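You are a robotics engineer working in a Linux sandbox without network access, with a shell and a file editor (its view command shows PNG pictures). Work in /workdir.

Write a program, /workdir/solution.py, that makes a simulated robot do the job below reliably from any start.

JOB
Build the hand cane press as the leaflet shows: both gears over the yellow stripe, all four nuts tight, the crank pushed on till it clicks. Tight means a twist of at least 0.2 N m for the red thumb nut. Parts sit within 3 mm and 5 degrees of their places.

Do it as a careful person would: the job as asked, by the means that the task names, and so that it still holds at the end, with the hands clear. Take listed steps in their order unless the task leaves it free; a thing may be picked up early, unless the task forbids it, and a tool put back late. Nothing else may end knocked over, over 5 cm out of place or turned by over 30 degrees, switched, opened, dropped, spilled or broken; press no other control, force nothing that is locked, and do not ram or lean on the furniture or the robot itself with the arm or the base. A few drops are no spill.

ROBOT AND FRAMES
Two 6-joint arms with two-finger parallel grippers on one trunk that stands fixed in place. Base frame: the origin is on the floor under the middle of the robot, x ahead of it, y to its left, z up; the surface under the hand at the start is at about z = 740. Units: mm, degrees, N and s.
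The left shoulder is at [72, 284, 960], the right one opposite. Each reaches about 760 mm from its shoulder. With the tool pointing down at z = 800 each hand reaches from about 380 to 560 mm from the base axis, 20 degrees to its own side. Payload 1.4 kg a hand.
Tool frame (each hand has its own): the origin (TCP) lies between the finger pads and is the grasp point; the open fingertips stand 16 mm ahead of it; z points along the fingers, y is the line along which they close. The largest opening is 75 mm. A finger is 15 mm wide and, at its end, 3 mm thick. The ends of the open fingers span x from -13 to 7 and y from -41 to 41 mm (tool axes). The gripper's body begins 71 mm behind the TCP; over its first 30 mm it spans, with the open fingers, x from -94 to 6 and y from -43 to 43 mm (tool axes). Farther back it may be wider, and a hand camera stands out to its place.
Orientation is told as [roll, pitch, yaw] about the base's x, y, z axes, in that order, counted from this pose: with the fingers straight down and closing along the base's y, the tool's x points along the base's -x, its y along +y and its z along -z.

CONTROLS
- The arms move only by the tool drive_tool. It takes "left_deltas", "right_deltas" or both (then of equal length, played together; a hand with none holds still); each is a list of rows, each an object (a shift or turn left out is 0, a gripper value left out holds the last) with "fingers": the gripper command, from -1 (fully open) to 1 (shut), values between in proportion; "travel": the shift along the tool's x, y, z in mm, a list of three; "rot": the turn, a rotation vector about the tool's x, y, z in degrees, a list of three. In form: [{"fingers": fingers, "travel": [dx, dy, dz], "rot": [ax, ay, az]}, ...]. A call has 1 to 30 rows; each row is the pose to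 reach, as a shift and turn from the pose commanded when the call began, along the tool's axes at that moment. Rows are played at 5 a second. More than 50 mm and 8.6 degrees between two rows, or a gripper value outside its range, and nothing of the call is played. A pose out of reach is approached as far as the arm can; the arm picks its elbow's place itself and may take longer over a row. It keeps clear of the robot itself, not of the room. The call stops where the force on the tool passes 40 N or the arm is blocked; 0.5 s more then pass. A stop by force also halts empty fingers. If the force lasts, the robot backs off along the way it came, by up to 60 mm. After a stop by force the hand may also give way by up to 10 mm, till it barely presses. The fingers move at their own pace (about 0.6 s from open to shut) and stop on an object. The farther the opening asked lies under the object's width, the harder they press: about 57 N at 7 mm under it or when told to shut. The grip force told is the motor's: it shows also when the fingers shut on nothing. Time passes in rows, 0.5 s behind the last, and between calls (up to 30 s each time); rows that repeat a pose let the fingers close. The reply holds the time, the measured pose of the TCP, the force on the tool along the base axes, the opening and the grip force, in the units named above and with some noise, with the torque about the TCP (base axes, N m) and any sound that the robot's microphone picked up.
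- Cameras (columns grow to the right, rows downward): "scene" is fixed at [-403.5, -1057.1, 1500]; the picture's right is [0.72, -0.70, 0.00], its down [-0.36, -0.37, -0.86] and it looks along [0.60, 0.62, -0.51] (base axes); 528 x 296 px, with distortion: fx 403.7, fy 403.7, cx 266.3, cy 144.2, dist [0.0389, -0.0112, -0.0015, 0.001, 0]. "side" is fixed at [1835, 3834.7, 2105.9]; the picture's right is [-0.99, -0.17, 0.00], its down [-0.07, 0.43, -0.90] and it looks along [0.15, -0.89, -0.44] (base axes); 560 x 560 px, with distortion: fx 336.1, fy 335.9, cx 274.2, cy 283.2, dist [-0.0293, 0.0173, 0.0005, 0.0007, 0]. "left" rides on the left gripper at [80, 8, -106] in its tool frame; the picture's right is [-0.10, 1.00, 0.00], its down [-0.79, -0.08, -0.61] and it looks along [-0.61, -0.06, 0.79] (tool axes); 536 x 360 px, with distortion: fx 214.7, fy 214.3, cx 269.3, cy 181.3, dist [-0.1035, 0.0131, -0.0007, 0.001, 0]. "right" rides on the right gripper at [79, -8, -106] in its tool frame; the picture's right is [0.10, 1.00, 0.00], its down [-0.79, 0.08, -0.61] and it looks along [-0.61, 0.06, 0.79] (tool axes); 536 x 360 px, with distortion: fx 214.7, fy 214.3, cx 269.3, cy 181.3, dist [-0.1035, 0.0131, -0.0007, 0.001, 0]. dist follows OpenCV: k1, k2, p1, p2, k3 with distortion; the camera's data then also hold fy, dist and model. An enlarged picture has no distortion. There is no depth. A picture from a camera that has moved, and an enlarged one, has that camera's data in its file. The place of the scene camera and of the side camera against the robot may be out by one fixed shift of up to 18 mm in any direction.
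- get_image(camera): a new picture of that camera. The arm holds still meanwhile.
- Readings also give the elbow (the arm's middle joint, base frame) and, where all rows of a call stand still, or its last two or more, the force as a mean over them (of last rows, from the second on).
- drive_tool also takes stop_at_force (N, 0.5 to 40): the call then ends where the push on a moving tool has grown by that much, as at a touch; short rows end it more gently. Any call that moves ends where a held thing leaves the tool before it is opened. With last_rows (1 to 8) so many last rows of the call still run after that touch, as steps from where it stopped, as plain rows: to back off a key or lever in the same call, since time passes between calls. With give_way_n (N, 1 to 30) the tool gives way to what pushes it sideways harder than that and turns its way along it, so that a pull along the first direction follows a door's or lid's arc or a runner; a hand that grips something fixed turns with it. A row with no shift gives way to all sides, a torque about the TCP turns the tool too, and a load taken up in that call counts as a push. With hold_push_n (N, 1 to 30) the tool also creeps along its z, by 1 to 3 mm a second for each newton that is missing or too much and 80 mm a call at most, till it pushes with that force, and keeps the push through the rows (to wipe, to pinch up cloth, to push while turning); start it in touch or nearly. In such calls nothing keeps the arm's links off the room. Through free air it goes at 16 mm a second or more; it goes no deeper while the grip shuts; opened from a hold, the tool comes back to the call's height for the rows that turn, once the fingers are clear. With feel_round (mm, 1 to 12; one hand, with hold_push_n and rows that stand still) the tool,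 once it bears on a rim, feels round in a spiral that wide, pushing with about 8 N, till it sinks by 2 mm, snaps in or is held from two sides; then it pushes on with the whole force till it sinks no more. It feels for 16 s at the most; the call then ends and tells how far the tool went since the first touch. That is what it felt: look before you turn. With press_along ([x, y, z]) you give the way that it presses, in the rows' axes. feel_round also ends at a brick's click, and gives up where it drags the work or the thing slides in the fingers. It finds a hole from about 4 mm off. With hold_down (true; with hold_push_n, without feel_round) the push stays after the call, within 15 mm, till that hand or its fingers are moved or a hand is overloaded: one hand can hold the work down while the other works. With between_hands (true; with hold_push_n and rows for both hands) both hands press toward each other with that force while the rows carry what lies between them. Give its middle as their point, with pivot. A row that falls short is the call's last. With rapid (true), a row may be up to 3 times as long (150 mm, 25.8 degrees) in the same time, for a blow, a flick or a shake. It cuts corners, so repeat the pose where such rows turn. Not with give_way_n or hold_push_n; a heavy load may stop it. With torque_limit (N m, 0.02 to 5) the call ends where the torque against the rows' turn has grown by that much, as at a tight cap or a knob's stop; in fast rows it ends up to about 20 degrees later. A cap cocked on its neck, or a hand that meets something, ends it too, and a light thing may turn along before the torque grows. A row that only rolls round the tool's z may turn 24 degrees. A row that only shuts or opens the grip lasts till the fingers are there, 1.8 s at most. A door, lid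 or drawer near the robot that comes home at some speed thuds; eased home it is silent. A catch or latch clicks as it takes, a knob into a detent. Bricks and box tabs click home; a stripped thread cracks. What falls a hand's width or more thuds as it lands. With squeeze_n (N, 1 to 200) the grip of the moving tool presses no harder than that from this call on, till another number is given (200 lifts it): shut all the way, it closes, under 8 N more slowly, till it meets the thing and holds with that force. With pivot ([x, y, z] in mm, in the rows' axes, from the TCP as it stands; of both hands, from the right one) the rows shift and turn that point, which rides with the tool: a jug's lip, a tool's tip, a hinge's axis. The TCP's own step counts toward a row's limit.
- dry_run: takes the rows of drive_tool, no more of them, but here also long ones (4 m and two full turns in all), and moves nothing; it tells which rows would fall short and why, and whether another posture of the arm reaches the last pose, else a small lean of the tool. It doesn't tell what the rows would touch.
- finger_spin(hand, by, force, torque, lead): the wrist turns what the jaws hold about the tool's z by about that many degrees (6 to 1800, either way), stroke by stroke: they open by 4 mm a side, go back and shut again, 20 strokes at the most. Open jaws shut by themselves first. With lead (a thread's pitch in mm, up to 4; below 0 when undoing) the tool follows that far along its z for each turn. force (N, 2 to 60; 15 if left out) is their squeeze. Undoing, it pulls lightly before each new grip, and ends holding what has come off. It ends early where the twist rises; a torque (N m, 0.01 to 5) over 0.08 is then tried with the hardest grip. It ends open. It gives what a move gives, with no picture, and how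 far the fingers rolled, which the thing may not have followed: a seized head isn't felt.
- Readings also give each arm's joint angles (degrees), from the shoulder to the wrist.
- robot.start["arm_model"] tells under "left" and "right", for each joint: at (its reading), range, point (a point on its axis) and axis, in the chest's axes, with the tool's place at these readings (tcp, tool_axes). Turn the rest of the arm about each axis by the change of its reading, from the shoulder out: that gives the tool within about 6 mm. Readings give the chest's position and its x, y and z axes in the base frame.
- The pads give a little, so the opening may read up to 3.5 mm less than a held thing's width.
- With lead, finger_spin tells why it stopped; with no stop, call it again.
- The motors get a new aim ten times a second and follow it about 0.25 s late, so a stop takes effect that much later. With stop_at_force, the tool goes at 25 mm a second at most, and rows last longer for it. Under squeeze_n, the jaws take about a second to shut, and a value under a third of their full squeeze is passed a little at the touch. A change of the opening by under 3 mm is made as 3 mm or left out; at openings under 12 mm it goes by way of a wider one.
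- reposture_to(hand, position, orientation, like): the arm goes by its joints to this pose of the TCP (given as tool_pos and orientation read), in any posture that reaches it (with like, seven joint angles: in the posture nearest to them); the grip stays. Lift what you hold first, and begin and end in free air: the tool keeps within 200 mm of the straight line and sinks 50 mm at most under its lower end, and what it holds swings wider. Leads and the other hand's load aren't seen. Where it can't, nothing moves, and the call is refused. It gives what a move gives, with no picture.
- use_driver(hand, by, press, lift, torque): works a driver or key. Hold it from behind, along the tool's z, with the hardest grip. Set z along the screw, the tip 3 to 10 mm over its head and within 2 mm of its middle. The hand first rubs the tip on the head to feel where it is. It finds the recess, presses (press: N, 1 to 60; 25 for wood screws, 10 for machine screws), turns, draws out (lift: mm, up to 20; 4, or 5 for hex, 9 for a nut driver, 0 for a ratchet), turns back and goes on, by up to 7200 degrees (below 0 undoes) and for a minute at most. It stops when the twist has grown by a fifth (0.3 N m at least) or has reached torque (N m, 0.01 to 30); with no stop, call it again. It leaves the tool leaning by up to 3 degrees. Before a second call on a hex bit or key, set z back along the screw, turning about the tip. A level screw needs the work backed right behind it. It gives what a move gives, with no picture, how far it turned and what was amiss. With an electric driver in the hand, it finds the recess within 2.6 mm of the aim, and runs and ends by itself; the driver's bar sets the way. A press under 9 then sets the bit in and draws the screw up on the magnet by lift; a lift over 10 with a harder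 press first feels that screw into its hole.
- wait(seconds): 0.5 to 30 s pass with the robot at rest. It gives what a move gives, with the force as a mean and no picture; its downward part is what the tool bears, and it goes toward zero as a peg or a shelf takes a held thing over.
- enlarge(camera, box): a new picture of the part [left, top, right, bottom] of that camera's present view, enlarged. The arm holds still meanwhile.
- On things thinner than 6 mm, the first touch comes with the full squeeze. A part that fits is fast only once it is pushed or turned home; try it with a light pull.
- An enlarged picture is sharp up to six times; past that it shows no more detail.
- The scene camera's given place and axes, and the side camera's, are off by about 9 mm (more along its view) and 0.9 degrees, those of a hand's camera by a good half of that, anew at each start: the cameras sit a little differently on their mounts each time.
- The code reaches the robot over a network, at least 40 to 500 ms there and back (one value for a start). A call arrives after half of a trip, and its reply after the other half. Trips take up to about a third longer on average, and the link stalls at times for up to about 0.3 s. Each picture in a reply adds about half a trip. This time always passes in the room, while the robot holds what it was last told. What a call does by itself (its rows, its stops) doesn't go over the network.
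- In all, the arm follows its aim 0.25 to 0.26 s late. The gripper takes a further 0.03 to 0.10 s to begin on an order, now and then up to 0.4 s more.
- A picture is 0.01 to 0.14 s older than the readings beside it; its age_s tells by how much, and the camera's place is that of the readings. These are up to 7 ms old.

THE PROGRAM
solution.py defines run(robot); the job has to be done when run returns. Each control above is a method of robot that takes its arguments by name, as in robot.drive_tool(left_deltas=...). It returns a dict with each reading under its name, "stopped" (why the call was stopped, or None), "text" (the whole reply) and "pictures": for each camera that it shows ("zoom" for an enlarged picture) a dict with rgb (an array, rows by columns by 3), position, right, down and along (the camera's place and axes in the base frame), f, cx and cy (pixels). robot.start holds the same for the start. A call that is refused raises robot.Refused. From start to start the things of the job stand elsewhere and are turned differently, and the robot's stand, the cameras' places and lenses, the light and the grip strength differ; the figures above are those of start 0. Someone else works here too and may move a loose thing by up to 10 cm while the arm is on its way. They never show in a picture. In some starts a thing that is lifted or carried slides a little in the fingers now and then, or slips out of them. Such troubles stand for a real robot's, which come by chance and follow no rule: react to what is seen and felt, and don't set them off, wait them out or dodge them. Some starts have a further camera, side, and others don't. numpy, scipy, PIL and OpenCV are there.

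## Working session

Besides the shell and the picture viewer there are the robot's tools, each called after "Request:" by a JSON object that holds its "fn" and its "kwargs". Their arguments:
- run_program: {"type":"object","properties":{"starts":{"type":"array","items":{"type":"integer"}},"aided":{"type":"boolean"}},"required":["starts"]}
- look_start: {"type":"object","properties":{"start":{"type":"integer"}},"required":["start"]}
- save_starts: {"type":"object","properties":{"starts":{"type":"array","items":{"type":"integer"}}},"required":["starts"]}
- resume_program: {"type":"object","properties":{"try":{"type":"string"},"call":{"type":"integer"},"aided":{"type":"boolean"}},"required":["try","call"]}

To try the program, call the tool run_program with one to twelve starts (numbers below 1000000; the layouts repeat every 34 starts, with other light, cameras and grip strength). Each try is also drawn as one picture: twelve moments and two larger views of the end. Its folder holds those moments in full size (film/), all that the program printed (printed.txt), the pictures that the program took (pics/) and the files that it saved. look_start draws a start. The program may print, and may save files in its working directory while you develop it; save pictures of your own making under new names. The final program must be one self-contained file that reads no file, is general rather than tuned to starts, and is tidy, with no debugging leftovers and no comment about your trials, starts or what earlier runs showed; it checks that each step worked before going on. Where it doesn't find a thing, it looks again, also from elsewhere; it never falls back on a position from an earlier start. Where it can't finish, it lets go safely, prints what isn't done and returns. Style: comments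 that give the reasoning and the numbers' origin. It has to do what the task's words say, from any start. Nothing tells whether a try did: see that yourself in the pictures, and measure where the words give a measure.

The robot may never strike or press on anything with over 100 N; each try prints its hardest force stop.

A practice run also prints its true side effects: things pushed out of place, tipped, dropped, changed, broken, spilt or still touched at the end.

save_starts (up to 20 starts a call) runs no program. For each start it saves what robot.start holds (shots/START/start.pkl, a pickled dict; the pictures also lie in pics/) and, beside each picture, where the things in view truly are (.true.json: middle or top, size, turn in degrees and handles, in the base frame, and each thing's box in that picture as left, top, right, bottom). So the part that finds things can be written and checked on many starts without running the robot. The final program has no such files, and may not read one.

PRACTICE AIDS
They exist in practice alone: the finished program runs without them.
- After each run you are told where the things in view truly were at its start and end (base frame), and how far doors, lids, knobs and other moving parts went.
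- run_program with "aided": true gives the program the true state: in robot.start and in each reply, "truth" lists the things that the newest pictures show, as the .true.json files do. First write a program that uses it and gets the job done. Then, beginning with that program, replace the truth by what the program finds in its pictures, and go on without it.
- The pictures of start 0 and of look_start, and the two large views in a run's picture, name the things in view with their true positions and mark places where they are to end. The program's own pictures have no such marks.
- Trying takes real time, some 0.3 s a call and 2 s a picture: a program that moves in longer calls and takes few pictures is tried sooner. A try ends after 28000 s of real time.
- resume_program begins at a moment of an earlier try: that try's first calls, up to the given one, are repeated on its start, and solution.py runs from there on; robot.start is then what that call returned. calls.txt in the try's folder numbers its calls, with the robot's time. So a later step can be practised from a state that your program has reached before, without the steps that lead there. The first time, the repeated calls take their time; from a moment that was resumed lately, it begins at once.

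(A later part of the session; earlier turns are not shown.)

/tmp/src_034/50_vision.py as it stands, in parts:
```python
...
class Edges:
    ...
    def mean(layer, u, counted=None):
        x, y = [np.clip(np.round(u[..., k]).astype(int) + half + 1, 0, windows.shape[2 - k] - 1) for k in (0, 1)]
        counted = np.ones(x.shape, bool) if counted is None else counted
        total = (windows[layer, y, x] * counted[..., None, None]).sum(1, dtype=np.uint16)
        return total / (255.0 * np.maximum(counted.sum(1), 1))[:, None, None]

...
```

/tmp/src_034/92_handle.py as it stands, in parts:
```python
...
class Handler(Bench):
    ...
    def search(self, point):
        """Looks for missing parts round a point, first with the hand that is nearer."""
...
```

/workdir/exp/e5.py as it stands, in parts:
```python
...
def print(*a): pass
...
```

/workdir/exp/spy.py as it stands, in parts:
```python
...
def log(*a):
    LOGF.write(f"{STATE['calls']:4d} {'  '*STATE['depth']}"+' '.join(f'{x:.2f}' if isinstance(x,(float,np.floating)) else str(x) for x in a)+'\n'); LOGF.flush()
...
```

```bash
cd /workdir && for s in 65 66 67 75 58 64; do echo "== $s"; grep -E "NUT 1" runs/034_start$s/log.txt | sed -E 's/ +/ /g' | cut -c1-140; done; for s in 65 66 67 75 58 64; do echo "== $s settles:" $(grep -A1 "grip_nut \.$" runs/034_start$s/log.txt | grep -c settle) "misses:" $(grep "grip 0 ->" runs/034_start$s/log.txt | awk '$6<22.5' | wc -l) "low fits:" $(grep -A3 "sight ->" runs/034_start$s/log.txt | grep "best nut" | awk '$4<0.7' | wc -l); done
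```

```text
== 65
 172 NUT 1 h 7.04 turns 0.00 skew [ 1.9 -4.2 -0.6 0.2 0.4 -0.2] miss [-7.1 2.7 25.3 -0.8 0.7 0.3] span 200
 184 NUT 1 h 6.90 turns 0.56 skew [ 0.3 -2.7 -0.2 0. 0.3 -0.1] miss [ 0.4 -2.5 0.6 -0.6 -0.1 1.1] span 200
 294 NUT 1 h 8.05 turns 0.00 skew [-0.2 -0.8 0.8 0.1 -0.5 0.4] miss [-2.2 -0.7 26.5 -0.5 0.6 -0.4] span 150
 306 NUT 1 h 7.51 turns 0.42 skew [-0.2 -1.2 0.3 0.2 -0.4 0.4] miss [-0.9 -0.5 -0.4 0.6 0.3 0.6] span 150
 474 NUT 1 h 8.53 turns 0.00 skew [-0.5 0. 1.2 -0.3 -0.7 0.2] miss [-1.8 3.1 23.4 1.1 1.4 -0.1] span 200
 487 NUT 1 h 8.23 turns 0.56 skew [ 0.2 1.3 0.2 -0.4 -0.6 0.2] miss [ 0.2 -0.5 -2.4 0.4 0.4 0.7] span 200
 610 NUT 1 h 0.05 turns 0.00 skew [ 2.5 1.4 2. -1.5 -1.2 -0.2] miss [ 31.7 -18.6 30.4 -2.7 -7.2 0. ] span 155
 624 NUT 1 h 6.77 turns 0.43 skew [ 0.1 1.3 -1.2 -0.1 -0. -0.1] miss [-1.6 -0.7 6.7 -1.1 -0.8 0.3] span 155
== 66
 205 NUT 1 h 7.41 turns 0.00 skew [ 1.1 0.2 -0.5 -0. 0.9 -0.4] miss [-0.2 1.1 25.9 0.2 -0.9 0.5] span 200
 216 NUT 1 h 6.99 turns 0.56 skew [-1. 1.1 -0.8 -0.2 1.2 -0.3] miss [ 0.2 0.5 -1.6 0.2 0.4 0.7] span 200
 330 NUT 1 h 23.62 turns 0.00 skew [ 3.3 14.3 20.3 0. 0. 0. ] miss [30.1 16.9 13.6 7.5 -8.9 0. ] span 150
 474 NUT 1 h 0.99 turns 0.00 skew [-5.1 6.1 -0.8 1.6 5.4 0.6] miss [ 2. -5.9 24.6 -1.8 -5.1 -0.5] span 150
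 671 NUT 1 h 7.84 turns 0.00 skew [ 1.9 -2.2 1.2 -1.4 -0.1 -0.1] miss [-3.5 2.2 24.1 1.7 0.8 -0.1] span 200
 684 NUT 1 h 7.60 turns 0.56 skew [ 1.4 -2. 0.9 -1.4 0. -0. ] miss [ 0.3 -0.1 -2.3 0.2 0.8 1. ] span 200
 794 NUT 1 h 8.01 turns 0.00 skew [ 2.5 -0.6 -0.7 -1.2 0.1 0.1] miss [-3.3 -1.3 28. 1. -0. -0.3] span 160
 806 NUT 1 h 7.68 turns 0.44 skew [ 2.2 -1.1 -0.8 -1.6 0.2 0.1] miss [ 0.1 -0.2 -0.2 1. -0.6 0.2] span 160
== 67
 188 NUT 1 h 7.18 turns 0.00 skew [ 3.7 7. 1.1 -0.5 0.8 0.2] miss [ 2.2 -12.1 19.2 -0.1 -1.6 -0.1] span 165
 200 NUT 1 h 7.27 turns 0.46 skew [ 2.7 6.8 -0.5 -0.1 0.7 0.1] miss [ 0.8 -1.5 -2.4 -0.2 0.7 0.9] span 165
 364 NUT 1 h 3.68 turns 0.00 skew [ 5.9 12.8 -1.3 -0.3 0.9 0.5] miss [ -5.6 -12.5 29.5 0.2 -1.4 -0.5] span 145
 378 NUT 1 h 6.77 turns 0.40 skew [ 5.5 13.4 -1.6 -0.3 1.7 0.3] miss [ 1.6 2.9 0. 1.6 -1.3 0.9] span 145
 580 NUT 1 h 7.93 turns 0.00 skew [ 1.2 5.3 1.2 -0.3 0.3 -0.1] miss [-0.4 -5.9 25.3 0.5 -0.2 -0.1] span 200
 591 NUT 1 h 7.59 turns 0.56 skew [ 1.5 7. 1.2 -0.3 0.6 0.2] miss [ 0.6 -1.7 -2.9 0.2 0.5 0.4] span 200
 719 NUT 1 h 8.97 turns 0.00 skew [ 2.1 8.1 2. -0.7 0.3 0.1] miss [-2.8 -8. 23. 1. 0.3 -0.2] span 200
 733 NUT 1 h 7.33 turns 0.56 skew [ 1.4 7.7 0.5 -0.4 0.5 -0.1] miss [ 1.1 -1. -0.1 -0.1 0.5 0.7] span 200
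== 75
 166 NUT 1 h 7.96 turns 0.00 skew [ 4.2 -3.3 0.1 -0.1 0.6 -0.4] miss [-5.1 2.4 23.8 -0.3 -0.2 0.6] span 200
 178 NUT 1 h 6.96 turns 0.56 skew [ 2.5 -1.6 -0.8 -0.3 0.9 -0.2] miss [ 0.6 -1.3 1.1 -0.1 -0.2 0.8] span 200
 312 NUT 1 h 6.97 turns 0.00 skew [-1.9 1.8 0.3 -0.1 0.5 -0.1] miss [10.2 4.7 30. 2. -2.8 -0.1] span 150
 325 NUT 1 h 7.25 turns 0.42 skew [-0.4 2.8 0.3 -0. 0.3 0.3] miss [-2.3 -1. -8.3 0.7 1.3 -0.3] span 150
 485 NUT 1 h 8.28 turns 0.00 skew [-3.2 -1.8 0.3 -1. 0.3 -0.4] miss [-0.3 3.8 24.4 1.1 0.4 0.4] span 200
 497 NUT 1 h 7.78 turns 0.56 skew [-2.2 -0.2 0. -1.1 0.5 -0.1] miss [ 0.4 -0.1 -1.5 0.7 0.1 0.5] span 200
 637 NUT 1 h 6.13 turns 0.00 skew [-1.9 0.1 0.2 -0.7 0.1 0.2] miss [-0.2 1.1 27.1 0.5 0. -0.5] span 160
 648 NUT 1 h 6.52 turns 0.44 skew [-2.8 -1.3 0.1 -0.8 0.2 0.1] miss [ 0. 0.2 -2.5 0.5 -0.4 0.4] span 160
== 58
 184 NUT 1 h 8.06 turns 0.00 skew [ 1.1 -1.2 0.7 -1.2 0.3 0. ] miss [-0.3 0.3 23.4 1.1 -0.2 0.1] span 200
 195 NUT 1 h 7.66 turns 0.56 skew [ 0.6 -1.3 -0.3 -0.9 -0.4 0.3] miss [ 1.3 -0.4 -2.3 0.3 1. 0.4] span 200
 306 NUT 1 h 7.61 turns 0.00 skew [ 0.7 -3.4 0.3 -0.9 -0.1 -0.2] miss [-0.7 3.4 27.4 0.9 0.1 0.2] span 200
 317 NUT 1 h 7.48 turns 0.56 skew [ 1.4 -1.4 1. -1.2 0. 0.1] miss [-0.4 -1.4 -3.3 0.7 0.6 0.8] span 200
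 437 NUT 1 h 6.61 turns 0.00 skew [ 3.7 0.4 0.4 -1. 0.2 -0.1] miss [13.5 -9.3 27.7 -1.2 -4.3 0.2] span 150
 451 NUT 1 h 6.82 turns 0.42 skew [ 1.9 -0.1 -1.2 -1. 0.2 -0.1] miss [-1. -0.3 3.1 1.1 -0.5 0.1] span 150
 587 NUT 1 h 6.54 turns 0.00 skew [ 1.3 -1.3 1.5 -0.6 -0.7 0.1] miss [-5.1 2.6 22.7 1. 1.7 0.3] span 200
 599 NUT 1 h 6.05 turns 0.56 skew [ 0.9 -1.1 0.2 -0.7 -0.7 0.1] miss [ 0.2 -0. -2. 0.1 0.8 0.7] span 200
== 64
 211 NUT 1 h 8.45 turns 0.00 skew [-1.5 1.1 0.5 -0.7 0.3 0. ] miss [12. -7.8 28.3 -1.2 -2.9 -0.3] span 185
 224 NUT 1 h 7.46 turns 0.51 skew [-1.6 1.2 -1.2 -0.4 0.5 -0.1] miss [-0.4 -0.4 -0.3 -0.2 0.1 0.9] span 185
 339 NUT 1 h 1.50 turns 0.00 skew [ 0.4 2. 0.7 -0.9 -0.2 0. ] miss [ 23.5 -11.7 22.3 -1.5 -5. -0.3] span 145
 352 NUT 1 h 6.97 turns 0.40 skew [-0.2 2.4 -1.5 -0.9 0.7 0. ] miss [-0.3 -0.4 -1.9 0.8 -1.4 0.1] span 145
 480 NUT 1 h 6.91 turns 0.00 skew [-0.8 -0.2 1.6 -0.4 -0.2 -0.4] miss [-0.5 3. 23.8 0.8 0.8 0.5] span 200
 491 NUT 1 h 6.16 turns 0.56 skew [-1.6 1.6 -0.3 -0.6 -0.1 -0.1] miss [-0.4 -1.3 -2.5 0.2 0.9 0.6] span 200
 618 NUT 1 h 6.99 turns 0.00 skew [-1.7 -0.3 0.3 -0.6 -0. -0.1] miss [ 1.1 2.3 25.2 0.8 -0. 0.4] span 200
 629 NUT 1 h 6.77 turns 0.56 skew [-1.2 1.2 1.1 -0.8 0.2 0.1] miss [-0.5 -1.1 -3.5 0. 0.3 0.4] span 200
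== 65 settles: 58 misses: 4 low fits: 0
== 66 settles: 61 misses: 8 low fits: 0
== 67 settles: 63 misses: 10 low fits: 0
== 75 settles: 60 misses: 4 low fits: 0
== 58 settles: 52 misses: 5 low fits: 0
== 64 settles: 56 misses: 5 low fits: 0
```

```bash
cd /workdir && awk '$1>=329 && $1<=547' runs/034_start67/log.txt | sed -n '/screw_down nut/,$p' | grep -E "NUT|settle|grip 0|play|tighten|!!" | sed -E 's/ +/ /g; s/.torque_limit.: /tl/; s/.rapid.: /r/' | cut -c1-150 | head -120
```

```text
 358 play 2 {} True M [-0.09, -0.07, -0.14] F [1.4 1.9 0.9] lag [-5.1 3.7 -1. 0.7 0.5 -0. ]
 359 play 2 {} True M [0.0, 0.18, -0.07] F [ 6.8 -7.4 2.8] lag [ 4. -0.2 -1.3 0.6 -0.1 0.4]
 361 NUT 0 h 10.55 turns 0.00 skew [0. 0. 0. 0. 0. 0.] miss [-6.8 8.2 24.4 -0.5 0.8 0.7] span 145
 362 play 20 {} True M [-0.03, -0.05, 0.04] F [-5.1 2.2 -2.7] lag [ 0.3 0.2 -3.9 -0. 1.4 -0.3]
 364 NUT 1 h 3.68 turns 0.00 skew [ 5.9 12.8 -1.3 -0.3 0.9 0.5] miss [ -5.6 -12.5 29.5 0.2 -1.4 -0.5] span 145
 365 play 20 {} True M [-0.23, -0.18, -0.03] F [-8.1 9. -3.7] lag [-12.9 10.7 -4. 3.4 3. 0. ]
 366 play 8 {} True M [0.01, 0.03, -0.01] F [ 1.9 -0.7 0.9] lag [ 1.6 0.5 5.8 -0.5 -0.5 0. ]
 367 play 8 {} True M [-0.14, -0.03, -0.04] F [-10.1 11.4 -4.5] lag [-0.1 -2.4 2.9 -0.1 -0.1 0.1]
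 367 left settle [472.8 23.8 951.9] miss [ 0.1 2.4 -2.9 0.1 0.1 -0.1] F [-10.1 11.4 -4.5] open 42.20
 368 play 2 {} True M [0.07, 0.1, 0.01] F [ 8.4 -9.6 3.1] lag [-2.3 -2. 5.1 -0.8 -0.9 -0.1]
 370 NUT 0 h 8.57 turns 0.00 skew [ 5.9 12.8 -1.3 -0.3 0.9 0.5] miss [ 2.5 0.1 -2.2 0.2 0.4 -0.2] span 145
 372 left settle [471.2 22.9 934.4] miss [ 3. -1.7 6.8 -0.4 -0.5 -0.2] F [ 7.3 -9. 3.3] open 42.20
 373 left grip 0 -> 24.10 12.6 moved [-4.8 2.3 -5.9 0.6 1.3 -0.1]
 374 play 12 {tl0.3, rTrue} True M [0.04, -0.11, 0.1] F [-12.2 6.5 -0.1] lag [-1. -5.3 1.9 -1.5 0.5 -0.9]
 375 play 2 {} True M [-0.04, -0.12, 0.01] F [-2. -0.4 0.2] lag [ 0.4 0.9 -1.2 0. 0.1 0.1]
 378 NUT 1 h 6.77 turns 0.40 skew [ 5.5 13.4 -1.6 -0.3 1.7 0.3] miss [ 1.6 2.9 0. 1.6 -1.3 0.9] span 145
 379 play 10 {rTrue} True M [-0.05, 0.01, -0.03] F [-5.3 9.3 -3.4] lag [ 0.7 0.2 -5.1 1.1 0.4 -0. ]
 379 left settle [471.2 22.9 933.9] miss [-1.4 -1. 1.9 -0.4 -0.4 0.2] F [-5.3 9.3 -3.4] open 42.20
 380 left grip 0 -> 24.50 14.3 moved [-1. 0.9 -2.4 0.7 0.7 -0.1]
 381 play 12 {tl0.3, rTrue} True M [0.04, 0.01, 0.12] F [-5.7 2.2 1.1] lag [-0.9 -2.6 2. -1.3 0.9 -0.7]
 382 play 2 {} True M [0.05, 0.15, -0.01] F [ 7.6 -2.9 3.6] lag [-0.1 0.6 -1.1 0.3 0.3 -0. ]
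 384 play 10 {rTrue} True M [-0.1, 0.05, -0.09] F [-8.3 8.4 -3.9] lag [ 0.8 0.2 -6.1 1. 0. -0.1]
 386 left settle [471.2 22.9 933.4] miss [-1. -0.9 3.6 -0.3 -0.2 -0.1] F [ 3.9 -4.4 1. ] open 42.20
 387 !! drive_tool stopped in row 1 (left hand): the held thing left the tool; the commanded pose is now the measured one stopped in row 1 (left hand)
 389 left grip 0 -> 0.00 6.1 moved [-2.9 -0.6 6.4 -0.1 0.1 -0.4]
 393 NUT 0 h 7.02 turns 0.81 skew [ 5.5 13.4 -1.6 -0.3 1.7 0.3] miss [-3.3 -6.3 35.4 -1.2 -1.7 -0.9] span 145
 394 left settle [473.6 24.4 950.5] miss [-0.7 -0.9 1.9 -0.1 -0.1 -0.1] F [ 9.7 -10. 4. ] open 42.20
 395 left settle [473.6 24.4 932.5] miss [-0.6 0.6 -0.6 0. -0.1 -0. ] F [ 6.4 -7. 2.8] open 42.20
 396 left grip 0 -> 25.50 15.5 moved [-1.2 1. -0. 0.2 0.2 -0.1]
 397 play 12 {tl0.3, rTrue} True M [-0.03, -0.12, 0.08] F [-13.7 4.1 0.6] lag [ 0.3 0.3 0.6 -0.6 0.7 -0.1]
 399 play 10 {rTrue} True M [-0.01, 0.04, -0.05] F [-7. 8.1 -3.1] lag [-1.5 -1.2 -3.5 0.7 -0.1 -0.1]
 399 left settle [473.6 24.4 932. ] miss [ 0.8 0.4 0.3 -0.1 0.1 0.3] F [-7. 8.1 -3.1] open 42.20
 400 left grip 0 -> 25.20 15.5 moved [-0.8 1.3 -0.7 0.4 0.4 -0.1]
 401 play 12 {tl0.3, rTrue} True M [0.07, -0.16, 0.1] F [-12.4 3.9 -0.2] lag [ 1.2 2.2 0.8 -0.5 0.2 0.1]
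 403 play 10 {rTrue} True M [-0.09, 0.0, -0.01] F [-5.6 7.7 -3.4] lag [-0.2 -1.4 -5.5 1. 0. 0.2]
 405 NUT 0 h 6.37 turns 1.61 skew [ 5.5 13.4 -1.6 -0.3 1.7 0.3] miss [ 1.9 1.8 2.5 -0.4 0.1 0.2] span 145
 407 left settle [470.8 23. 931.3] miss [ 0.2 0.6 -0.1 0.3 0. 0.1] F [ 0.5 -2.2 -0.5] open 42.50
 408 left grip 0 -> 24.50 13.7 moved [-0.7 1.2 -0. 0.3 0.3 -0. ]
 409 play 12 {tl0.3, rTrue} True M [0.1, -0.14, 0.01] F [1.4 0.5 0. ] lag [-1.6 -1.8 0. -1. 1.1 -0.1]
 411 play 10 {rTrue} True M [-0.07, 0.03, -0.04] F [-5.8 7.5 -2.8] lag [-0.5 0.4 -8.4 1.2 0.6 0.2]
 413 left settle [470.8 23. 930.8] miss [ 0.3 0.3 5.3 -0.4 -0.4 -0.1] F [-5.6 4.7 -1.6] open 42.50
 414 !! drive_tool stopped in row 1 (left hand): the held thing left the tool; the commanded pose is now the measured one stopped in row 1 (left hand)
 416 left grip 0 -> 0.00 46.0 moved [-3.5 -2.1 4.1 -0.1 0.1 -0.4]
 420 NUT 0 h 5.76 turns 2.01 skew [ 5.5 13.4 -1.6 -0.3 1.7 0.3] miss [-1.7 -7.2 37.7 -1.6 -2. -0.9] span 145
 421 left settle [473.5 23.9 949.6] miss [ 1.3 -1.9 0.1 -0. -0.2 0. ] F [ 4.2 -5.1 1.5] open 41.80
 422 left settle [473.5 23.9 931.6] miss [-0.8 -0.3 -0.1 0.1 0.2 -0.3] F [ 6.4 -7.7 2.6] open 41.80
 423 left grip 0 -> 25.50 16.2 moved [-1.6 1.6 -0.4 0.3 0.5 -0.1]
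 424 play 12 {tl0.3, rTrue} True M [0.08, -0.05, 0.12] F [-9.9 2.4 -2.4] lag [ 1. -2.7 1.3 -0.7 0.8 -0.3]
 426 play 10 {rTrue} True M [-0.08, -0.03, -0.07] F [-9.1 10.2 -4.8] lag [ 0.7 -1.6 -6.4 0.9 0. 0.3]
 428 left settle [473.5 23.9 931.1] miss [-0.4 0.7 -0.5 -0. -0.1 0.1] F [ 5.9 -7.7 3.3] open 42.20
 429 left grip 0 -> 24.10 13.9 moved [-2.3 0.4 2.8 -0.1 0.5 -0. ]
 430 play 12 {tl0.3, rTrue} True M [0.06, 0.0, 0.14] F [-1.6 0.3 0.5] lag [ 0.9 -0.7 -1.8 -0.7 0.8 -0.4]
 432 play 10 {rTrue} True M [-0.08, 0.01, -0.03] F [-5.8 8.4 -3.2] lag [-1. -0.6 -7.9 1. 0.6 -0.1]
 434 left settle [473.5 23.9 930.6] miss [-0.1 0.6 0.1 -0.1 0. -0.2] F [ 3.3 -5.9 2. ] open 42.20
 435 left grip 0 -> 24.80 13.5 moved [-1.6 1.7 -0.3 0.5 0.4 0.1]
 436 play 12 {tl0.3, rTrue} True M [0.05, -0.21, 0.12] F [-13.7 4.3 0.5] lag [-0.1 0.9 -0.6 -0.8 0.7 0. ]
 438 play 10 {rTrue} True M [-0.08, 0.02, -0.1] F [-6.6 8.2 -2.8] lag [-0.5 1.9 -5.4 1. 0.3 -0.1]
 440 NUT 0 h 4.52 turns 3.22 skew [ 5.5 13.4 -1.6 -0.3 1.7 0.3] miss [ 1.9 -1.6 2.9 -0.5 -0.3 0.5] span 145
 442 left settle [470.8 22.9 929.5] miss [-0.6 0.6 -0.2 0.2 0.1 -0.1] F [ 5.2 -6.1 1.6] open 42.50
 443 left grip 0 -> 24.50 11.7 moved [-1.5 0.4 1.9 -0. 0.1 -0.1]
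 444 play 12 {tl0.3, rTrue} True M [0.08, -0.2, 0.11] F [-16.1 5.2 -0.5] lag [-1.7 -4. -1.2 -0.9 1.2 -0.7]
 446 play 10 {rTrue} True M [-0.04, 0.0, -0.1] F [-10.5 11.7 -4.8] lag [ 0.3 -0.5 -6.9 1.2 0.3 0.1]
 448 left settle [470.8 22.9 929. ] miss [-0.1 1.3 -1.3 0.1 0. 0. ] F [-7.5 8. -4.2] open 42.50
 449 left grip 0 -> 24.80 15.0 moved [-0.7 0.6 0.8 0.2 0.2 -0.1]
 450 play 12 {tl0.3, rTrue} True M [0.1, -0.11, 0.1] F [-12.5 4.8 0.2] lag [-1.3 -2.1 0.9 -1.1 1.1 -0.6]
 452 play 10 {rTrue} True M [-0.13, -0.02, -0.03] F [-9.1 11.6 -4. ] lag [-0.7 -0.1 -5. 0.9 0.3 0.3]
 452 left settle [470.8 22.9 928.5] miss [ 0. -0.7 1.9 -0.2 -0.3 -0.1] F [-9.1 11.6 -4. ] open 42.50
 453 left grip 0 -> 24.10 12.2 moved [-2.2 0.9 1.1 0.5 0.5 0.1]
 454 play 12 {tl0.3, rTrue} True M [0.11, -0.1, 0.11] F [-14.4 4. -3.8] lag [-1.9 -2.8 -2.2 -0.7 0.8 -0.6]
 456 play 10 {rTrue} True M [-0.06, 0.0, -0.06] F [-1. 2.9 -1.8] lag [-0.4 0.7 -3.8 1. 0.3 0.2]
 456 left settle [470.8 22.9 928. ] miss [-0.3 -1.6 0.7 -0.3 -0.3 0. ] F [-1. 2.9 -1.8] open 42.20
 457 left grip 0 -> 24.50 12.5 moved [-2.6 1.1 1. 0.7 0.7 0. ]
 458 play 12 {tl0.3, rTrue} True M [0.04, -0.1, 0.08] F [-3.4 1.8 -0.1] lag [-1.6 -2.4 -2. -1. 0.8 -0.3]
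 460 play 10 {rTrue} True M [-0.09, 0.05, -0.01] F [-5.6 9.2 -3. ] lag [ 0. 1.4 -6.6 1.2 0.4 0.1]
 462 NUT 0 h 2.50 turns 4.83 skew [ 5.5 13.4 -1.6 -0.3 1.7 0.3] miss [-0.9 -2.8 3.5 -0.5 -0.4 0.1] span 145
 463 left settle [470.7 23.1 927.6] miss [-1.3 -1. -2.5 -0. 0.2 -0.1] F [-0.5 0.6 -0.9] open 42.50
 464 left grip 0 -> 24.10 12.4 moved [-1.1 1.5 4.7 0.1 -0. -0.1]
 465 play 12 {tl0.3, rTrue} True M [0.14, -0.06, 0.14] F [-11.9 3.7 -1.8] lag [-2.1 -4.2 -2.4 -1.2 0.9 -0.8]
 467 play 10 {rTrue} True M [-0.07, 0.0, -0.05] F [-6.2 8.3 -3.7] lag [-0.4 1.4 -8.7 0.9 0.4 0.1]
 469 NUT 0 h 2.32 turns 5.24 skew [ 5.5 13.4 -1.6 -0.3 1.7 0.3] miss [-0.7 -2.2 5.4 -0.2 -0.4 0.1] span 145
 470 left settle [470.5 23. 927.1] miss [-0.4 -1. 2.6 -0.1 -0.2 0. ] F [ 4.3 -4.8 2.3] open 42.20
 471 left grip 0 -> 24.10 13.0 moved [-2. 0.9 -0.3 0.3 0.3 -0. ]
 472 play 12 {tl0.3, rTrue} True M [0.1, -0.16, 0.11] F [-13. 3.5 0.4] lag [-1.9 -4. -1.1 -0.9 1. -0.7]
 474 play 10 {rTrue} True M [-0.11, 0.06, -0.07] F [-10. 12.2 -4.6] lag [-0. 0. -6.2 0.7 0.2 0.2]
 476 NUT 0 h 1.41 turns 5.64 skew [ 5.5 13.4 -1.6 -0.3 1.7 0.3] miss [-1.3 -1.1 3.3 0. -0.2 -0. ] span 145
 477 left settle [471. 23. 926.5] miss [-0.4 -0.1 -0.3 0.2 0.2 0. ] F [ 4.2 -5.7 1.2] open 42.50
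 478 left grip 0 -> 24.50 16.7 moved [-1.3 1.6 -0.3 0.3 0.3 -0.1]
 480 play 31 {tl0.15, rFalse} True M [0.1, -0.13, 0.11] F [-13.7 5.1 -0.8] lag [-1.8 -3.1 1. -1.2 0.9 -0.5]
 482 play 10 {rTrue} True M [-0.03, -0.03, -0.04] F [-9.3 10.6 -4.2] lag [-0.4 0.3 -5.8 1. 0.2 0.2]
 484 NUT 0 h 1.42 turns 6.04 skew [ 5.5 13.4 -1.6 -0.3 1.7 0.3] miss [-0.3 -1.6 2.8 -0.3 -0.2 0. ] span 145
 485 left settle [470.4 23.2 926.1] miss [ 0.3 0.2 -2.7 0.2 0.2 -0.1] F [ 1.9 -1.3 -1. ] open 42.20
 486 left grip 0 -> 25.20 12.9 moved [-0.9 1.4 1.7 0.2 0.1 -0. ]
 488 play 31 {tl0.15, rFalse} True M [0.07, -0.12, 0.04] F [-9.2 3.5 -3.9] lag [-2.9 -7.8 -0.7 -2. 1. -0.7]
 490 play 10 {rTrue} True M [-0.08, 0.0, 0.0] F [-4.5 6.1 -1.9] lag [-0.8 -1.3 -7.4 1.2 0.6 0.2]
 492 NUT 0 h 0.84 turns 6.44 skew [ 5.5 13.4 -1.6 -0.3 1.7 0.3] miss [-0.6 0.2 3.9 -0.5 -0.6 -0. ] span 145
 494 left settle [470.5 23.4 925.7] miss [-0.4 -0.3 -0.5 -0.1 0.1 -0. ] F [ 0. 0.4 -0.4] open 42.50
 495 left grip 0 -> 25.20 15.2 moved [-0.6 0.4 -1.2 0.2 0.2 -0. ]
 496 !! drive_tool stopped in row 10 (left hand): the held thing left the tool; the commanded pose is now the measured one stopped in row 10 (left han
 498 play 31 {tl0.15, rFalse} False M [0.04, -0.02, 0.04] F [ 0.5 -0.7 0.4] lag [ 30.3 6.3 4.6 -6.9 1.4 -103.5]
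 500 play 4 {rTrue} True M [-0.11, 0.01, -0.02] F [-6.3 7.5 -2.3] lag [-1.5 -0.1 -5.1 0.9 0.2 0.4]
 502 NUT 0 h 1.00 turns 6.55 skew [ 5.5 13.4 -1.6 -0.3 1.7 0.3] miss [ 0.3 -0.7 2.1 -0.2 -0.2 -0.1] span 145
 502 left settle [470.7 23.2 925.6] miss [ 0.3 -0.7 2.1 -0.2 -0.2 -0.1] F [-6.3 7.5 -2.3] open 41.80
 503 left grip 0 -> 25.50 10.8 moved [-0.9 1.3 -1. 0.3 0.5 0.2]
 503 tighten left . T[474.8 26.7 915.3]
 504 left grip 0 -> 24.80 38.2 moved [-0. 0. -0.1 -0.1 -0.1 0. ]
 505 !! drive_tool stopped in row 21 (left hand): the held thing left the tool; the commanded pose is now the measured one stopped in row 21 (left han
 507 play 31 {tl0.3} False M [0.03, 0.01, -0.03] F [-0.8 0. 0.3] lag [ 20.1 2.5 5.5 -2.6 -3.6 -16.7]
 508 play 3 {} True M [0.02, -0.01, 0.08] F [ 1.8 -4.6 0.8] lag [-0.4 0.9 -0.2 -0.5 -0.1 -0.4]
 509 play 3 {} True M [0.1, 0.0, 0.06] F [ 3.3 -5.4 2.5] lag [ 0.3 0.3 -0.1 -0.6 -0.2 -0.3]
 510 play 3 {} True M [0.07, -0.02, 0.07] F [ 2.4 -4.6 2.5] lag [ 0.5 1.1 0.1 -0.7 -0.1 -0.1]
 511 play 3 {} True M [0.12, 0.06, 0.1] F [ 3.8 -5.4 1.7] lag [ 0.5 1. -0. -0.4 -0.2 -0.3]
 512 play 3 {} True M [0.02, -0.06, 0.1] F [ 3. -2.6 1.6] lag [ 0.3 0.7 0.3 -0.6 0.1 -0.3]
 513 play 3 {} True M [0.1, 0.06, 0.09] F [ 3.4 -3.8 2.2] lag [ 0.5 1.5 0.1 -0.7 -0. -0.1]
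 514 play 3 {} True M [0.13, 0.02, 0.07] F [ 4.1 -4.3 1.9] lag [ 0.1 1.8 -0. -0.5 -0.2 -0.4]
 515 play 3 {} True M [0.09, 0.07, 0.09] F [ 3.4 -4.5 2.3] lag [-0.1 1.9 -0.2 -0.3 0.1 -0.3]
 516 play 3 {} True M [0.05, 0.07, 0.04] F [ 4.4 -5.2 1.5] lag [-0.4 2. 0.2 -0.4 0.2 -0. ]
 517 play 3 {} True M [0.08, 0.05, 0.1] F [ 4. -4.9 2.3] lag [-1. 2.1 0.1 -0.4 -0.1 -0.1]
 518 play 3 {} True M [0.08, 0.02, 0.04] F [ 2.2 -2.6 1.8] lag [ 0.3 2.1 0.1 -0.6 0. -0.3]
 519 play 3 {} True M [0.01, -0.02, 0.06] F [-0.4 -0.7 -0.1] lag [-0.6 1.8 0.1 -0.5 -0.1 -0.5]
 519 tighten -> False
```

```bash
cd /workdir && grep -n "def nut_shape" -A10 src/40_models.py; grep -n "def bridge_shape" -A8 src/40_models.py; grep -n "def finger_pieces" -A14 src/40_models.py; grep -n "def pinches" -A22 src/80_grips.py; sed -n 50,75p src/85_plan.py; awk '$1>=519 && $1<=547' runs/034_start67/log.txt | grep -E "NUT|settle|grip 0|play|tighten|!!" | sed -E 's/ +/ /g; s/.torque_limit.: /tl/; s/.rapid.: /r/' | cut -c1-150
```

```text
53:def nut_shape():
54-    """A red body with twelve ribs on a brass boss. Its distance is told from its size, so the ribs count."""
55-    rib = np.array([(12.2, -3.27), (13.5, 0), (12.2, 3.27)])
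56-    ribs = [prism('z', (-4, 8), np.vstack([rib, -rib])) @ rot('z', a) for a in range(0, 180, 30)]
57-    bore = [face_circle('z', 8 * s, 4.1, (0, 0), s) for s in (1, -1)]
58-    shape = Shape(ribs + [lathe('z', [(-8, 7.8), (-4, 7.8)], sides=24)], bore, 1.0)
59-    shape.plain = shape.points[:, 2] > -4.1
60-    shape.sharp &= np.abs(shape.tangents[:, 2]) < 0.5      # the ribs are shaded as if round
61-    return shape
62-
63-
47:def bridge_shape():
48-    """Its long edges say nothing of where it ends, so the holes get many samples."""
49-    holes = [face_circle('z', 6.8 * s, 5, (0, STUD_Y * t), s, 40) for s in (1, -1) for t in (1, -1)]
50-    return Shape([box((-11, 11), (-43.9, 43.9), (-6.8, 6.8))], holes, 2.2, shiny=True)
51-
52-
53-def nut_shape():
54-    """A red body with twelve ribs on a brass boss. Its distance is told from its size, so the ribs count."""
55-    rib = np.array([(12.2, -3.27), (13.5, 0), (12.2, 3.27)])
104:def finger_pieces(opening):
105-    cuts = [np.array([(lo, back, z), (hi, back, z), (hi, t_hi, z), (lo, t_lo, z)]) + (0, opening / 2, 0)
106-            for z, lo, hi, t_lo, t_hi, back in FINGER]
107-    return [np.vstack(cuts[i:i + 2]) for i in range(len(cuts) - 1)]
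108-
109-
54:def pinches(point, across, down, width, angles, backs, cost=0.0):
55-    """Grips that close along across, at point. The fingers point along down, turned about across by each
56-    of the angles; the TCP stays so many mm (backs) short of the point. Each is (tool pose, width, cost)."""
57-    for a, (rank, back), side in itertools.product(angles, enumerate(backs), (1, -1)):
58-        y, z = side * np.array(across), from_rotvec(np.array(across) * a) @ down
59-        yield pose(point - back * z, np.array([np.cross(y, z), y, z]).T), width, cost + 0.6 * rank
60-
61-
62-def give_grips(kind, *families):
63-    """Keeps the grips that differ and in which only the pads touch the part. kind.grips[i, j] is grip i on twin j."""
64-    tools, widths, costs = [np.array(a) for a in zip(*itertools.chain(*families))]
65-    free = room(hand_points(tools, widths + 4), HAND_SAMPLES[:, 3], [(kind.shape, np.eye(4))]) > 0
66-    kept = []
67-    for i in np.flatnonzero(free):
68-        if not kept or np.abs((kind.twins @ tools[i])[:, None] - tools[kept]).max((2, 3)).min() > 0.01:
69-            kept.append(i)
70-    kind.grips, kind.widths, kind.grip_costs = kind.twins @ tools[kept][:, None], widths[kept], costs[kept]
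71-
72-
73-def block_grips(half):
74-    """Across the faces, as it goes between the posts; or across a flange, to stand it up.
75-
76-    To tip it over, the hand leans one way for taking it and the other way for setting it down; with
    def clearance(self, side, tools, openings, solids, load=None, spare=0.0):
        """Of the hand and forearm at each tool pose, and of the points (tool axes) of what it holds.

        It is reckoned up to AMPLE + spare.
        """
        q = joints(side, tools)
        reach, height = wrist_point(q)
        wrist = shoulder(side) + rot('z', q[:, 0])[..., 0] * (reach[:, None] + 20) + UP * height[:, None]
        knuckle = tools[:, :3, 3] - HAND * tools[:, :3, 2] - TCP_OFF_AXIS * tools[:, :3, 0]
        points, margins = [hand_points(tools, openings), np.stack([wrist, knuckle], 1)], [HAND_SAMPLES[:, 3], [48, 48]]
        if load is not None:
            points.append(load @ tools[:, :3, :3].transpose(0, 2, 1) + tools[:, None, :3, 3])
            margins.append(np.full(len(load), 3))
        points, margins = np.concatenate(points, 1).astype(np.float32), np.concatenate(margins)
        out = room(points, margins + spare, solids) + spare
        rows, columns = np.nonzero(points[..., 2] - margins < TABLE_Z + BOARD + AMPLE + spare)
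        low = points[rows, columns]
        # A fingertip that brushes the table does no harm, so less room is wanted there.
        np.minimum.at(out, rows, 3 * (low[:, 2] - margins[columns] - self.ground.height(low)))
        # The robot's trunk ends about 175 mm ahead of its axis and 925 mm up.
        out = np.minimum(out, (np.maximum(points[..., 0] - 175, points[..., 2] - 925) - margins).min(1))
        # The leaflet leans back by about a third of its height.
        some = points[:, ::7]
        return np.minimum(out, (25 + 0.35 * (some[..., 2] - TABLE_Z) - self.ground.beyond(some)).min(1))

    def reach_costs(self, side, tools, level=TABLE_Z):
 519 play 3 {} True M [0.01, -0.02, 0.06] F [-0.4 -0.7 -0.1] lag [-0.6 1.8 0.1 -0.5 -0.1 -0.5]
 519 tighten -> False
 520 play 2 {} True M [-0.05, -0.07, 0.06] F [-6. 5.4 -2.6] lag [-0.3 0.2 -1.2 -0. 0. -0.1]
 522 play 6 {rTrue} True M [-0.12, 0.02, -0.05] F [-6.8 7.4 -2.7] lag [ 0.2 3.2 -4.3 1.4 -0.1 0.7]
 524 NUT 0 h 0.66 turns 6.77 skew [ 5.5 13.4 -1.6 -0.3 1.7 0.3] miss [-2.5 -6.5 0.6 -0.7 0. -0.9] span 145
 525 left settle [472.1 25.6 925.9] miss [ 0.8 -1.2 0.9 -0.1 0.1 -0.3] F [ 1.7 -2.4 1.7] open 41.80
 526 left grip 0 -> 24.10 15.0 moved [-1.8 0.9 -0.9 0.4 0.3 0.2]
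 527 !! drive_tool stopped in row 15 (left hand): the held thing left the tool; the commanded pose is now the measured one stopped in row 15 (left han
 529 play 31 {tl0.15, rFalse} False M [-0.09, -0.11, 0.03] F [-5.4 4.8 -2.6] lag [ 33.9 -2.4 6.5 -7.7 -1. -78.8]
 531 play 6 {rTrue} True M [-0.09, 0.03, -0.03] F [-6.1 6.7 -2.4] lag [-1. -0.2 -3.7 0.9 0.2 0.2]
 533 NUT 0 h 0.90 turns 6.94 skew [ 5.5 13.4 -1.6 -0.3 1.7 0.3] miss [ 1.4 1.7 0.3 -0.3 -0.2 0.2] span 145
 533 left settle [470.4 23.1 925.7] miss [ 1.4 1.7 0.3 -0.3 -0.2 0.2] F [-6.1 6.7 -2.4] open 42.50
 534 left grip 0 -> 24.10 16.1 moved [0.4 0.5 0.9 0.3 0.3 0.3]
 534 tighten left . T[474.4 26.5 915.4]
 535 left grip 0 -> 23.80 41.2 moved [-0.1 0.1 -0.2 -0. 0. -0.1]
 536 !! drive_tool stopped in row 5 (left hand): the torque grew by the amount asked; the commanded pose is now the measured one stopped in row 5 (lef
 538 play 31 {tl0.3} False M [0.03, 0.04, 0.08] F [ 0.7 -2.3 1.7] lag [ -0.2 4.9 -1.1 0.8 1.3 -47.8]
 539 play 3 {} True M [0.02, -0.08, 0.27] F [ 4.6 -7.2 3.5] lag [-0.4 -0.9 -0.1 0.1 0.4 -1.5]
 540 play 3 {} True M [0.05, -0.03, 0.36] F [ 4.3 -7.2 2.7] lag [ 0.1 -1. 0.1 0.1 0.4 -1.8]
 541 play 3 {} True M [-0.01, -0.01, 0.36] F [ 3.4 -6. 3.2] lag [ 0.5 -0.4 0.1 0.1 0.3 -1.9]
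 542 play 3 {} True M [0.0, -0.07, 0.36] F [ 2.7 -6.9 2.8] lag [ 0.7 -0.3 -0.1 0.1 0.4 -1.8]
 543 play 3 {} True M [0.04, -0.04, 0.4] F [ 3.3 -7.5 2.8] lag [ 0.8 -0.1 0. 0.2 0.4 -2.1]
 544 play 3 {} True M [-0.06, -0.03, 0.47] F [ 3.7 -6.3 3.5] lag [ 0.9 -0.4 0.2 0.2 0.4 -2.3]
 544 tighten -> True
 545 play 2 {} True M [0.15, 0.02, 0.13] F [-1.6 -0.2 -1.6] lag [0.3 0.1 0.1 0. 0.1 0.1]
 547 play 3 {} True M [-0.08, -0.03, -0.03] F [-5.5 5.9 -4. ] lag [0.2 0.6 1.9 0. 0. 0.1]
```

```bash
cd /workdir && cat > /tmp/gst.py <<'EOF'
import re,sys,numpy as np,glob
np.set_printoptions(precision=1,suppress=True,linewidth=200)
vec=lambda s:np.array([float(x) for x in s.split()])
for f in sorted(glob.glob(f'/workdir/runs/{sys.argv[1]}_*/log.txt')):
    L=open(f).read().split('\n'); nuts=[]; cur=None; ing=False
    for l in L:
        if re.search(r'screw_down nut',l): cur=dict(miss=[],moved=[],w=[],left=0,span=0,t=0,first=l.split()[0]); nuts.append(cur)
        if cur is None: continue
        if 'screw_down ->' in l: cur=None; continue
        if 'grip_nut .' in l: ing=True
        if 'grip_nut ->' in l: ing=False
        m=re.search(r'span (\d+)',l)
        if m: cur['span']=m[1]
        if 'left the tool' in l: cur['left']+=1
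        if 'tighten ->' in l: cur['t']+=1
        m=re.search(r'settle \[.*?\] miss \[(.*?)\]',l)
        if m and ing: last=vec(m[1])
        m=re.search(r'grip 0 -> (\S+) \S+ moved \[(.*?)\]',l)
        if m and ing: cur['miss'].append(last[:3]); cur['w'].append(float(m[1])); cur['moved'].append(vec(m[2])[:3])
    print(f.split('/')[-2])
    for c in nuts:
        if not c['w']: continue
        w=np.array(c['w']); m=np.array(c['miss']); v=np.array(c['moved'])
        print(f"  @{c['first']} span {c['span']} grips {len(w)} failed {(w<22.5).sum()} left {c['left']} tightens {c['t']} w {np.median(w)} zmiss mean {m[:,2].mean():.1f} max {m[:,2].max():.1f} min {m[:,2].min():.1f} moved {v.mean(0)} zmiss at fails {m[w<22.5,2]}")
EOF
python3 /tmp/gst.py 034
```

```text
034_start58
  @177 span 200 grips 12 failed 0 left 0 tightens 1 w 25.5 zmiss mean -0.4 max 2.5 min -1.8 moved [ 0.6 -0.5  0.3] zmiss at fails []
  @300 span 200 grips 12 failed 0 left 0 tightens 1 w 25.5 zmiss mean -0.3 max 0.4 min -1.7 moved [ 0.4 -0.1 -0.5] zmiss at fails []
  @429 span 150 grips 16 failed 0 left 0 tightens 1 w 25.85 zmiss mean 0.7 max 2.5 min -3.4 moved [ 0.9 -0.7 -0.3] zmiss at fails []
  @581 span 200 grips 12 failed 0 left 0 tightens 1 w 25.5 zmiss mean 0.1 max 2.0 min -1.4 moved [ 0.4 -0.2 -0.2] zmiss at fails []
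034_start64
  @204 span 185 grips 13 failed 0 left 0 tightens 1 w 24.8 zmiss mean 0.3 max 2.4 min -1.7 moved [-0.6  0.4 -0.1] zmiss at fails []
  @332 span 145 grips 18 failed 0 left 1 tightens 1 w 25.6 zmiss mean 1.6 max 2.6 min -2.1 moved [-0.2  0.5 -0.4] zmiss at fails []
  @474 span 200 grips 12 failed 0 left 0 tightens 1 w 25.6 zmiss mean -0.9 max 0.7 min -2.1 moved [-1.3  0.3 -0.5] zmiss at fails []
  @612 span 200 grips 13 failed 0 left 0 tightens 1 w 25.6 zmiss mean -0.1 max 0.8 min -0.9 moved [-1.8  0.1 -0.6] zmiss at fails []
034_start65
  @166 span 200 grips 12 failed 0 left 0 tightens 1 w 25.6 zmiss mean -0.5 max 2.5 min -2.3 moved [ 0.  -0.6  0.2] zmiss at fails []
  @288 span 150 grips 17 failed 0 left 0 tightens 1 w 25.6 zmiss mean 0.9 max 2.5 min -1.2 moved [ 0.4 -0.5  0. ] zmiss at fails []
  @467 span 200 grips 13 failed 0 left 0 tightens 1 w 26.0 zmiss mean -0.0 max 2.5 min -2.1 moved [-0.6  0.1  0.1] zmiss at fails []
  @603 span 155 grips 16 failed 0 left 1 tightens 1 w 25.6 zmiss mean 0.8 max 2.4 min -1.6 moved [-0.2  0.2  0.3] zmiss at fails []
034_start66
  @199 span 200 grips 12 failed 0 left 0 tightens 1 w 25.7 zmiss mean 0.1 max 1.6 min -1.8 moved [-0.2  0.1 -0.4] zmiss at fails []
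  @322 span 150 grips 4 failed 4 left 0 tightens 0 w 0.0 zmiss mean -11.3 max 6.5 min -43.3 moved [1.3 0.6 2.2] zmiss at fails [  6.5  -8.4 -43.3   0. ]
  @468 span 150 grips 18 failed 0 left 1 tightens 2 w 26.1 zmiss mean 0.2 max 2.5 min -1.8 moved [ 0.3  0.5 -0.9] zmiss at fails []
  @664 span 200 grips 13 failed 0 left 0 tightens 1 w 25.7 zmiss mean -0.8 max 0.8 min -1.8 moved [1.8 0.2 0. ] zmiss at fails []
  @787 span 160 grips 17 failed 0 left 1 tightens 1 w 25.4 zmiss mean 1.0 max 2.6 min -1.4 moved [ 0.7 -0.5 -0.3] zmiss at fails []
034_start67
  @181 span 165 grips 20 failed 3 left 2 tightens 2 w 25.8 zmiss mean 0.5 max 2.3 min -1.9 moved [-1.   0.7  0.6] zmiss at fails [2.3 1.8 2.1]
  @357 span 145 grips 22 failed 2 left 5 tightens 2 w 24.5 zmiss mean 0.8 max 6.8 min -2.7 moved [-1.6  0.9  0.5] zmiss at fails [3.6 5.3]
  @574 span 200 grips 13 failed 0 left 0 tightens 1 w 25.8 zmiss mean -0.9 max 0.5 min -1.9 moved [-0.   0.7 -0.2] zmiss at fails []
  @713 span 200 grips 13 failed 0 left 0 tightens 1 w 25.5 zmiss mean -0.2 max 1.0 min -2.1 moved [ 0.  -0.1  0.1] zmiss at fails []
034_start75
  @160 span 200 grips 15 failed 0 left 1 tightens 2 w 25.9 zmiss mean -0.2 max 1.4 min -2.4 moved [1.5 1.  0.1] zmiss at fails []
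  @306 span 150 grips 17 failed 0 left 0 tightens 1 w 25.9 zmiss mean 1.1 max 2.6 min -1.8 moved [ 2.2  0.7 -0.3] zmiss at fails []
  @478 span 200 grips 12 failed 0 left 0 tightens 1 w 25.8 zmiss mean -0.1 max 1.0 min -0.7 moved [ 0.1 -0.2 -0.2] zmiss at fails []
  @630 span 160 grips 16 failed 0 left 1 tightens 1 w 25.3 zmiss mean 0.9 max 2.4 min -1.8 moved [-0.1 -0.1 -0.1] zmiss at fails []
```

```bash
cd /workdir && cat tools/ovs.py; head -30 runs/034_start67/log.txt | cut -c1-170; ls runs/034_start67/ov/*.jpg | xargs -n1 basename | tr '\n' ' ' | cut -c1-1500
```

```text
import sys,glob; sys.path.insert(0,'/workdir/tools')
from dev import *
r=sys.argv[1]; sel=[]
for a in sys.argv[2:]:
    s,ns=a.split(':')
    for n in ns.split(','):
        lo,hi=(n.split('-')*2)[:2] if '-' not in n else n.split('-')
        sel+=[(f'{s}:{int(f[-8:-4])}',f) for f in sorted(glob.glob(f'/workdir/runs/{r}_start{s}/ov/*.jpg')) if int(lo)<=int(f[-8:-4])<=int(hi)]
nx=1 if len(sel)==1 else 2 if len(sel)<=4 else 3 if len(sel)<=9 else 4; w={1:900,2:640,3:480,4:400}[nx]
mont([cv2.imread(f)[...,::-1] for _,f in sel],nx,w=w,h=w*2//3,flip=False,labels=[n for n,_ in sel])
   0 get_bearings
   3   both [ 303.8  233.4 1063.7] lag[-0.5 -1.1 -0.9 -0.1  0.4  0.1] F[ 1.8 -1.2  1.1] [ 304.7 -232.6 1059.9] lag[ 0.4  1.9 -4.7  0.2  0.7  0.2] F[-0.9 -2.6 -4.6]
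   4   fit [] 0.42 211 [-1.9 -3.8 -3.4 -0.4  0.3 -0.3]
   5   fit [] 0.77 200 [-2.9 -4.7  0.7 -0.1  0.4 -0. ]
   6   right arch [-20.  -8.  92.  78.   0.   0.] miss [-1.4 -2.1 -0.4 -0.3  0.4 -1. ] dq [-0.26, 0.06, 0.0, 0.18, 0.6, 0.61]
   7   left arch [-15.  -8.  92.  78.   0.   0.] miss [ 0.2  2.  -1.2  0.2 -0.2 -0.2] dq [0.27, -0.31, 0.57, -0.42, -0.11, 0.54]
   9   view_frame right 0 30 0
  10     left arch [20. -8. 92. 78.  0.  0.] miss [-0.2 -0.1  0.9 -0.  -0.4  0.1] dq [0.09, -0.35, 0.14, -0.19, 0.14, -0.03]
  11     right arch [58.9 38.3 61.8 57.9 31.8 52.6] miss [-2.2 -1.5 -1.5 -0.2  0.5  0.2] dq [0.01, -0.33, 0.72, -0.02, -0.37, -0.08]
  12     fit ['frame'] 0.78 1043 [ 0.8 -3.  -1.9 -1.2  1.  -1.2]
  12     fit ['frame'] 0.70 1038 [ 0.3  0.1  0.4  0.1 -0.   0.2]
  12   view_frame -> True
  12   view_frame right 20 50 60
  13     right arch [ 32.1  17.7  92.2  33.8 -12.   68.4] miss [-1.9 -0.  -0.3  0.1 -0.1 -0.3] dq [0.2, -0.53, 0.84, -0.5, 0.28, 0.43]
  14     fit ['frame'] 0.80 1109 [-0.4 -0.8 -1.7 -0.1  0.3 -0.2]
  14     fit ['frame'] 0.73 1109 [-0.2 -0.  -0.2 -0.   0.  -0. ]
  14   view_frame -> True
  14   view_frame right 35 55 -60
  15     right arch [ 52.8  35.1  61.9  59.   24.6 -45.7] miss [-0.4  0.5 -0.3 -0.2  0.   0.1] dq [0.1, 0.15, -0.18, 0.18, 0.06, -0.04]
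  16     fit ['frame'] 0.80 1140 [ 2.5  2.6  1.8 -0.1  0.8  0.5]
  16     fit ['frame'] 0.75 1138 [-0.   0.   0.1  0.  -0.   0. ]
  16   view_frame -> True
  16   view_frame right 70 35 0
  17     right arch [ 14.5  37.2  68.9  52.7 -38.4 -58.1] miss [-0.5  0.6  3.  -0.3 -0.6 -0.3] dq [0.26, -0.76, 0.57, -0.52, 0.62, 0.4]
  18     fit ['frame'] 0.77 964 [ 0.   1.  -1.3  0.6  0.2  0. ]
  18     fit ['frame'] 0.69 960 [ 0.2  1.  -0.3 -0.1 -0.   0.1]
  18   view_frame -> True
  18   view_frame right 20 65 0
  19     right arch [38.  30.2 49.3 77.5 -0.8 -1.9] miss [ 2.  -0.9 -3.1 -0.1 -0.2 -0.3] dq [-0.17, -0.19, 1.07, -0.93, 0.24, 0.01]
  20     fit ['frame'] 0.79 1188 [ 0.9  2.2  0.4  0.5 -0.2  0.1]
0004.jpg 0005.jpg 0008.jpg 0009.jpg 0012.jpg 0014.jpg 0016.jpg 0018.jpg 0020.jpg 0023.jpg 0025.jpg 0027.jpg 0029.jpg 0031.jpg 0033.jpg 0035.jpg 0037.jpg 0039.jpg 0041.jpg 0044.jpg 0046.jpg 0048.jpg 0050.jpg 0052.jpg 0054.jpg 0057.jpg 0077.jpg 0079.jpg 0082.jpg 0084.jpg 0086.jpg 0087.jpg 0095.jpg 0097.jpg 0098.jpg 0100.jpg 0101.jpg 0113.jpg 0114.jpg 0116.jpg 0125.jpg 0128.jpg 0130.jpg 0131.jpg 0136.jpg 0138.jpg 0139.jpg 0141.jpg 0142.jpg 0153.jpg 0154.jpg 0156.jpg 0162.jpg 0164.jpg 0165.jpg 0167.jpg 0168.jpg 0184.jpg 0185.jpg 0187.jpg 0188.jpg 0192.jpg 0193.jpg 0199.jpg 0200.jpg 0215.jpg 0216.jpg 0233.jpg 0234.jpg 0242.jpg 0243.jpg 0249.jpg 0250.jpg 0265.jpg 0266.jpg 0273.jpg 0274.jpg 0280.jpg 0281.jpg 0289.jpg 0290.jpg 0300.jpg 0301.jpg 0306.jpg 0307.jpg 0316.jpg 0317.jpg 0332.jpg 0333.jpg 0339.jpg 0341.jpg 0342.jpg 0344.jpg 0345.jpg 0360.jpg 0361.jpg 0363.jpg 0364.jpg 0369.jpg 0370.jpg 0377.jpg 0378.jpg 0392.jpg 0393.jpg 0404.jpg 0405.jpg 0419.jpg 0420.jpg 0439.jpg 0440.jpg 0461.jpg 0462.jpg 0468.jpg 0469.jpg 0475.jpg 0476.jpg 0483.jpg 0484.jpg 0491.jpg 0492.jpg 0501.jpg 0502.jpg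 0523.jpg 0524.jpg 0532.jpg 0533.jpg 0549.jpg 0550.jpg 0556.jpg 0558.jpg 0559.jpg 0561.jpg 0562.jpg 0576.jpg 0577.jpg 0579.jpg 0580.jpg 0584.jpg 0585.jpg 0590.jpg 0591.jpg 0606.jpg 0607.jpg 0624.jpg 0625.jpg 0630.jpg 0631.jpg 0636.jpg 0637.jpg 0643.jpg 0644.jpg 0651.jpg 0652.jpg 0672.jpg 0678.jpg 0680.jpg 0688.jpg 0689.jpg 0696.jpg 0698.jpg 0699.jpg 0701.jpg 0702.jpg 0715.jpg 0716.jpg 0718.jpg 0719.j
```

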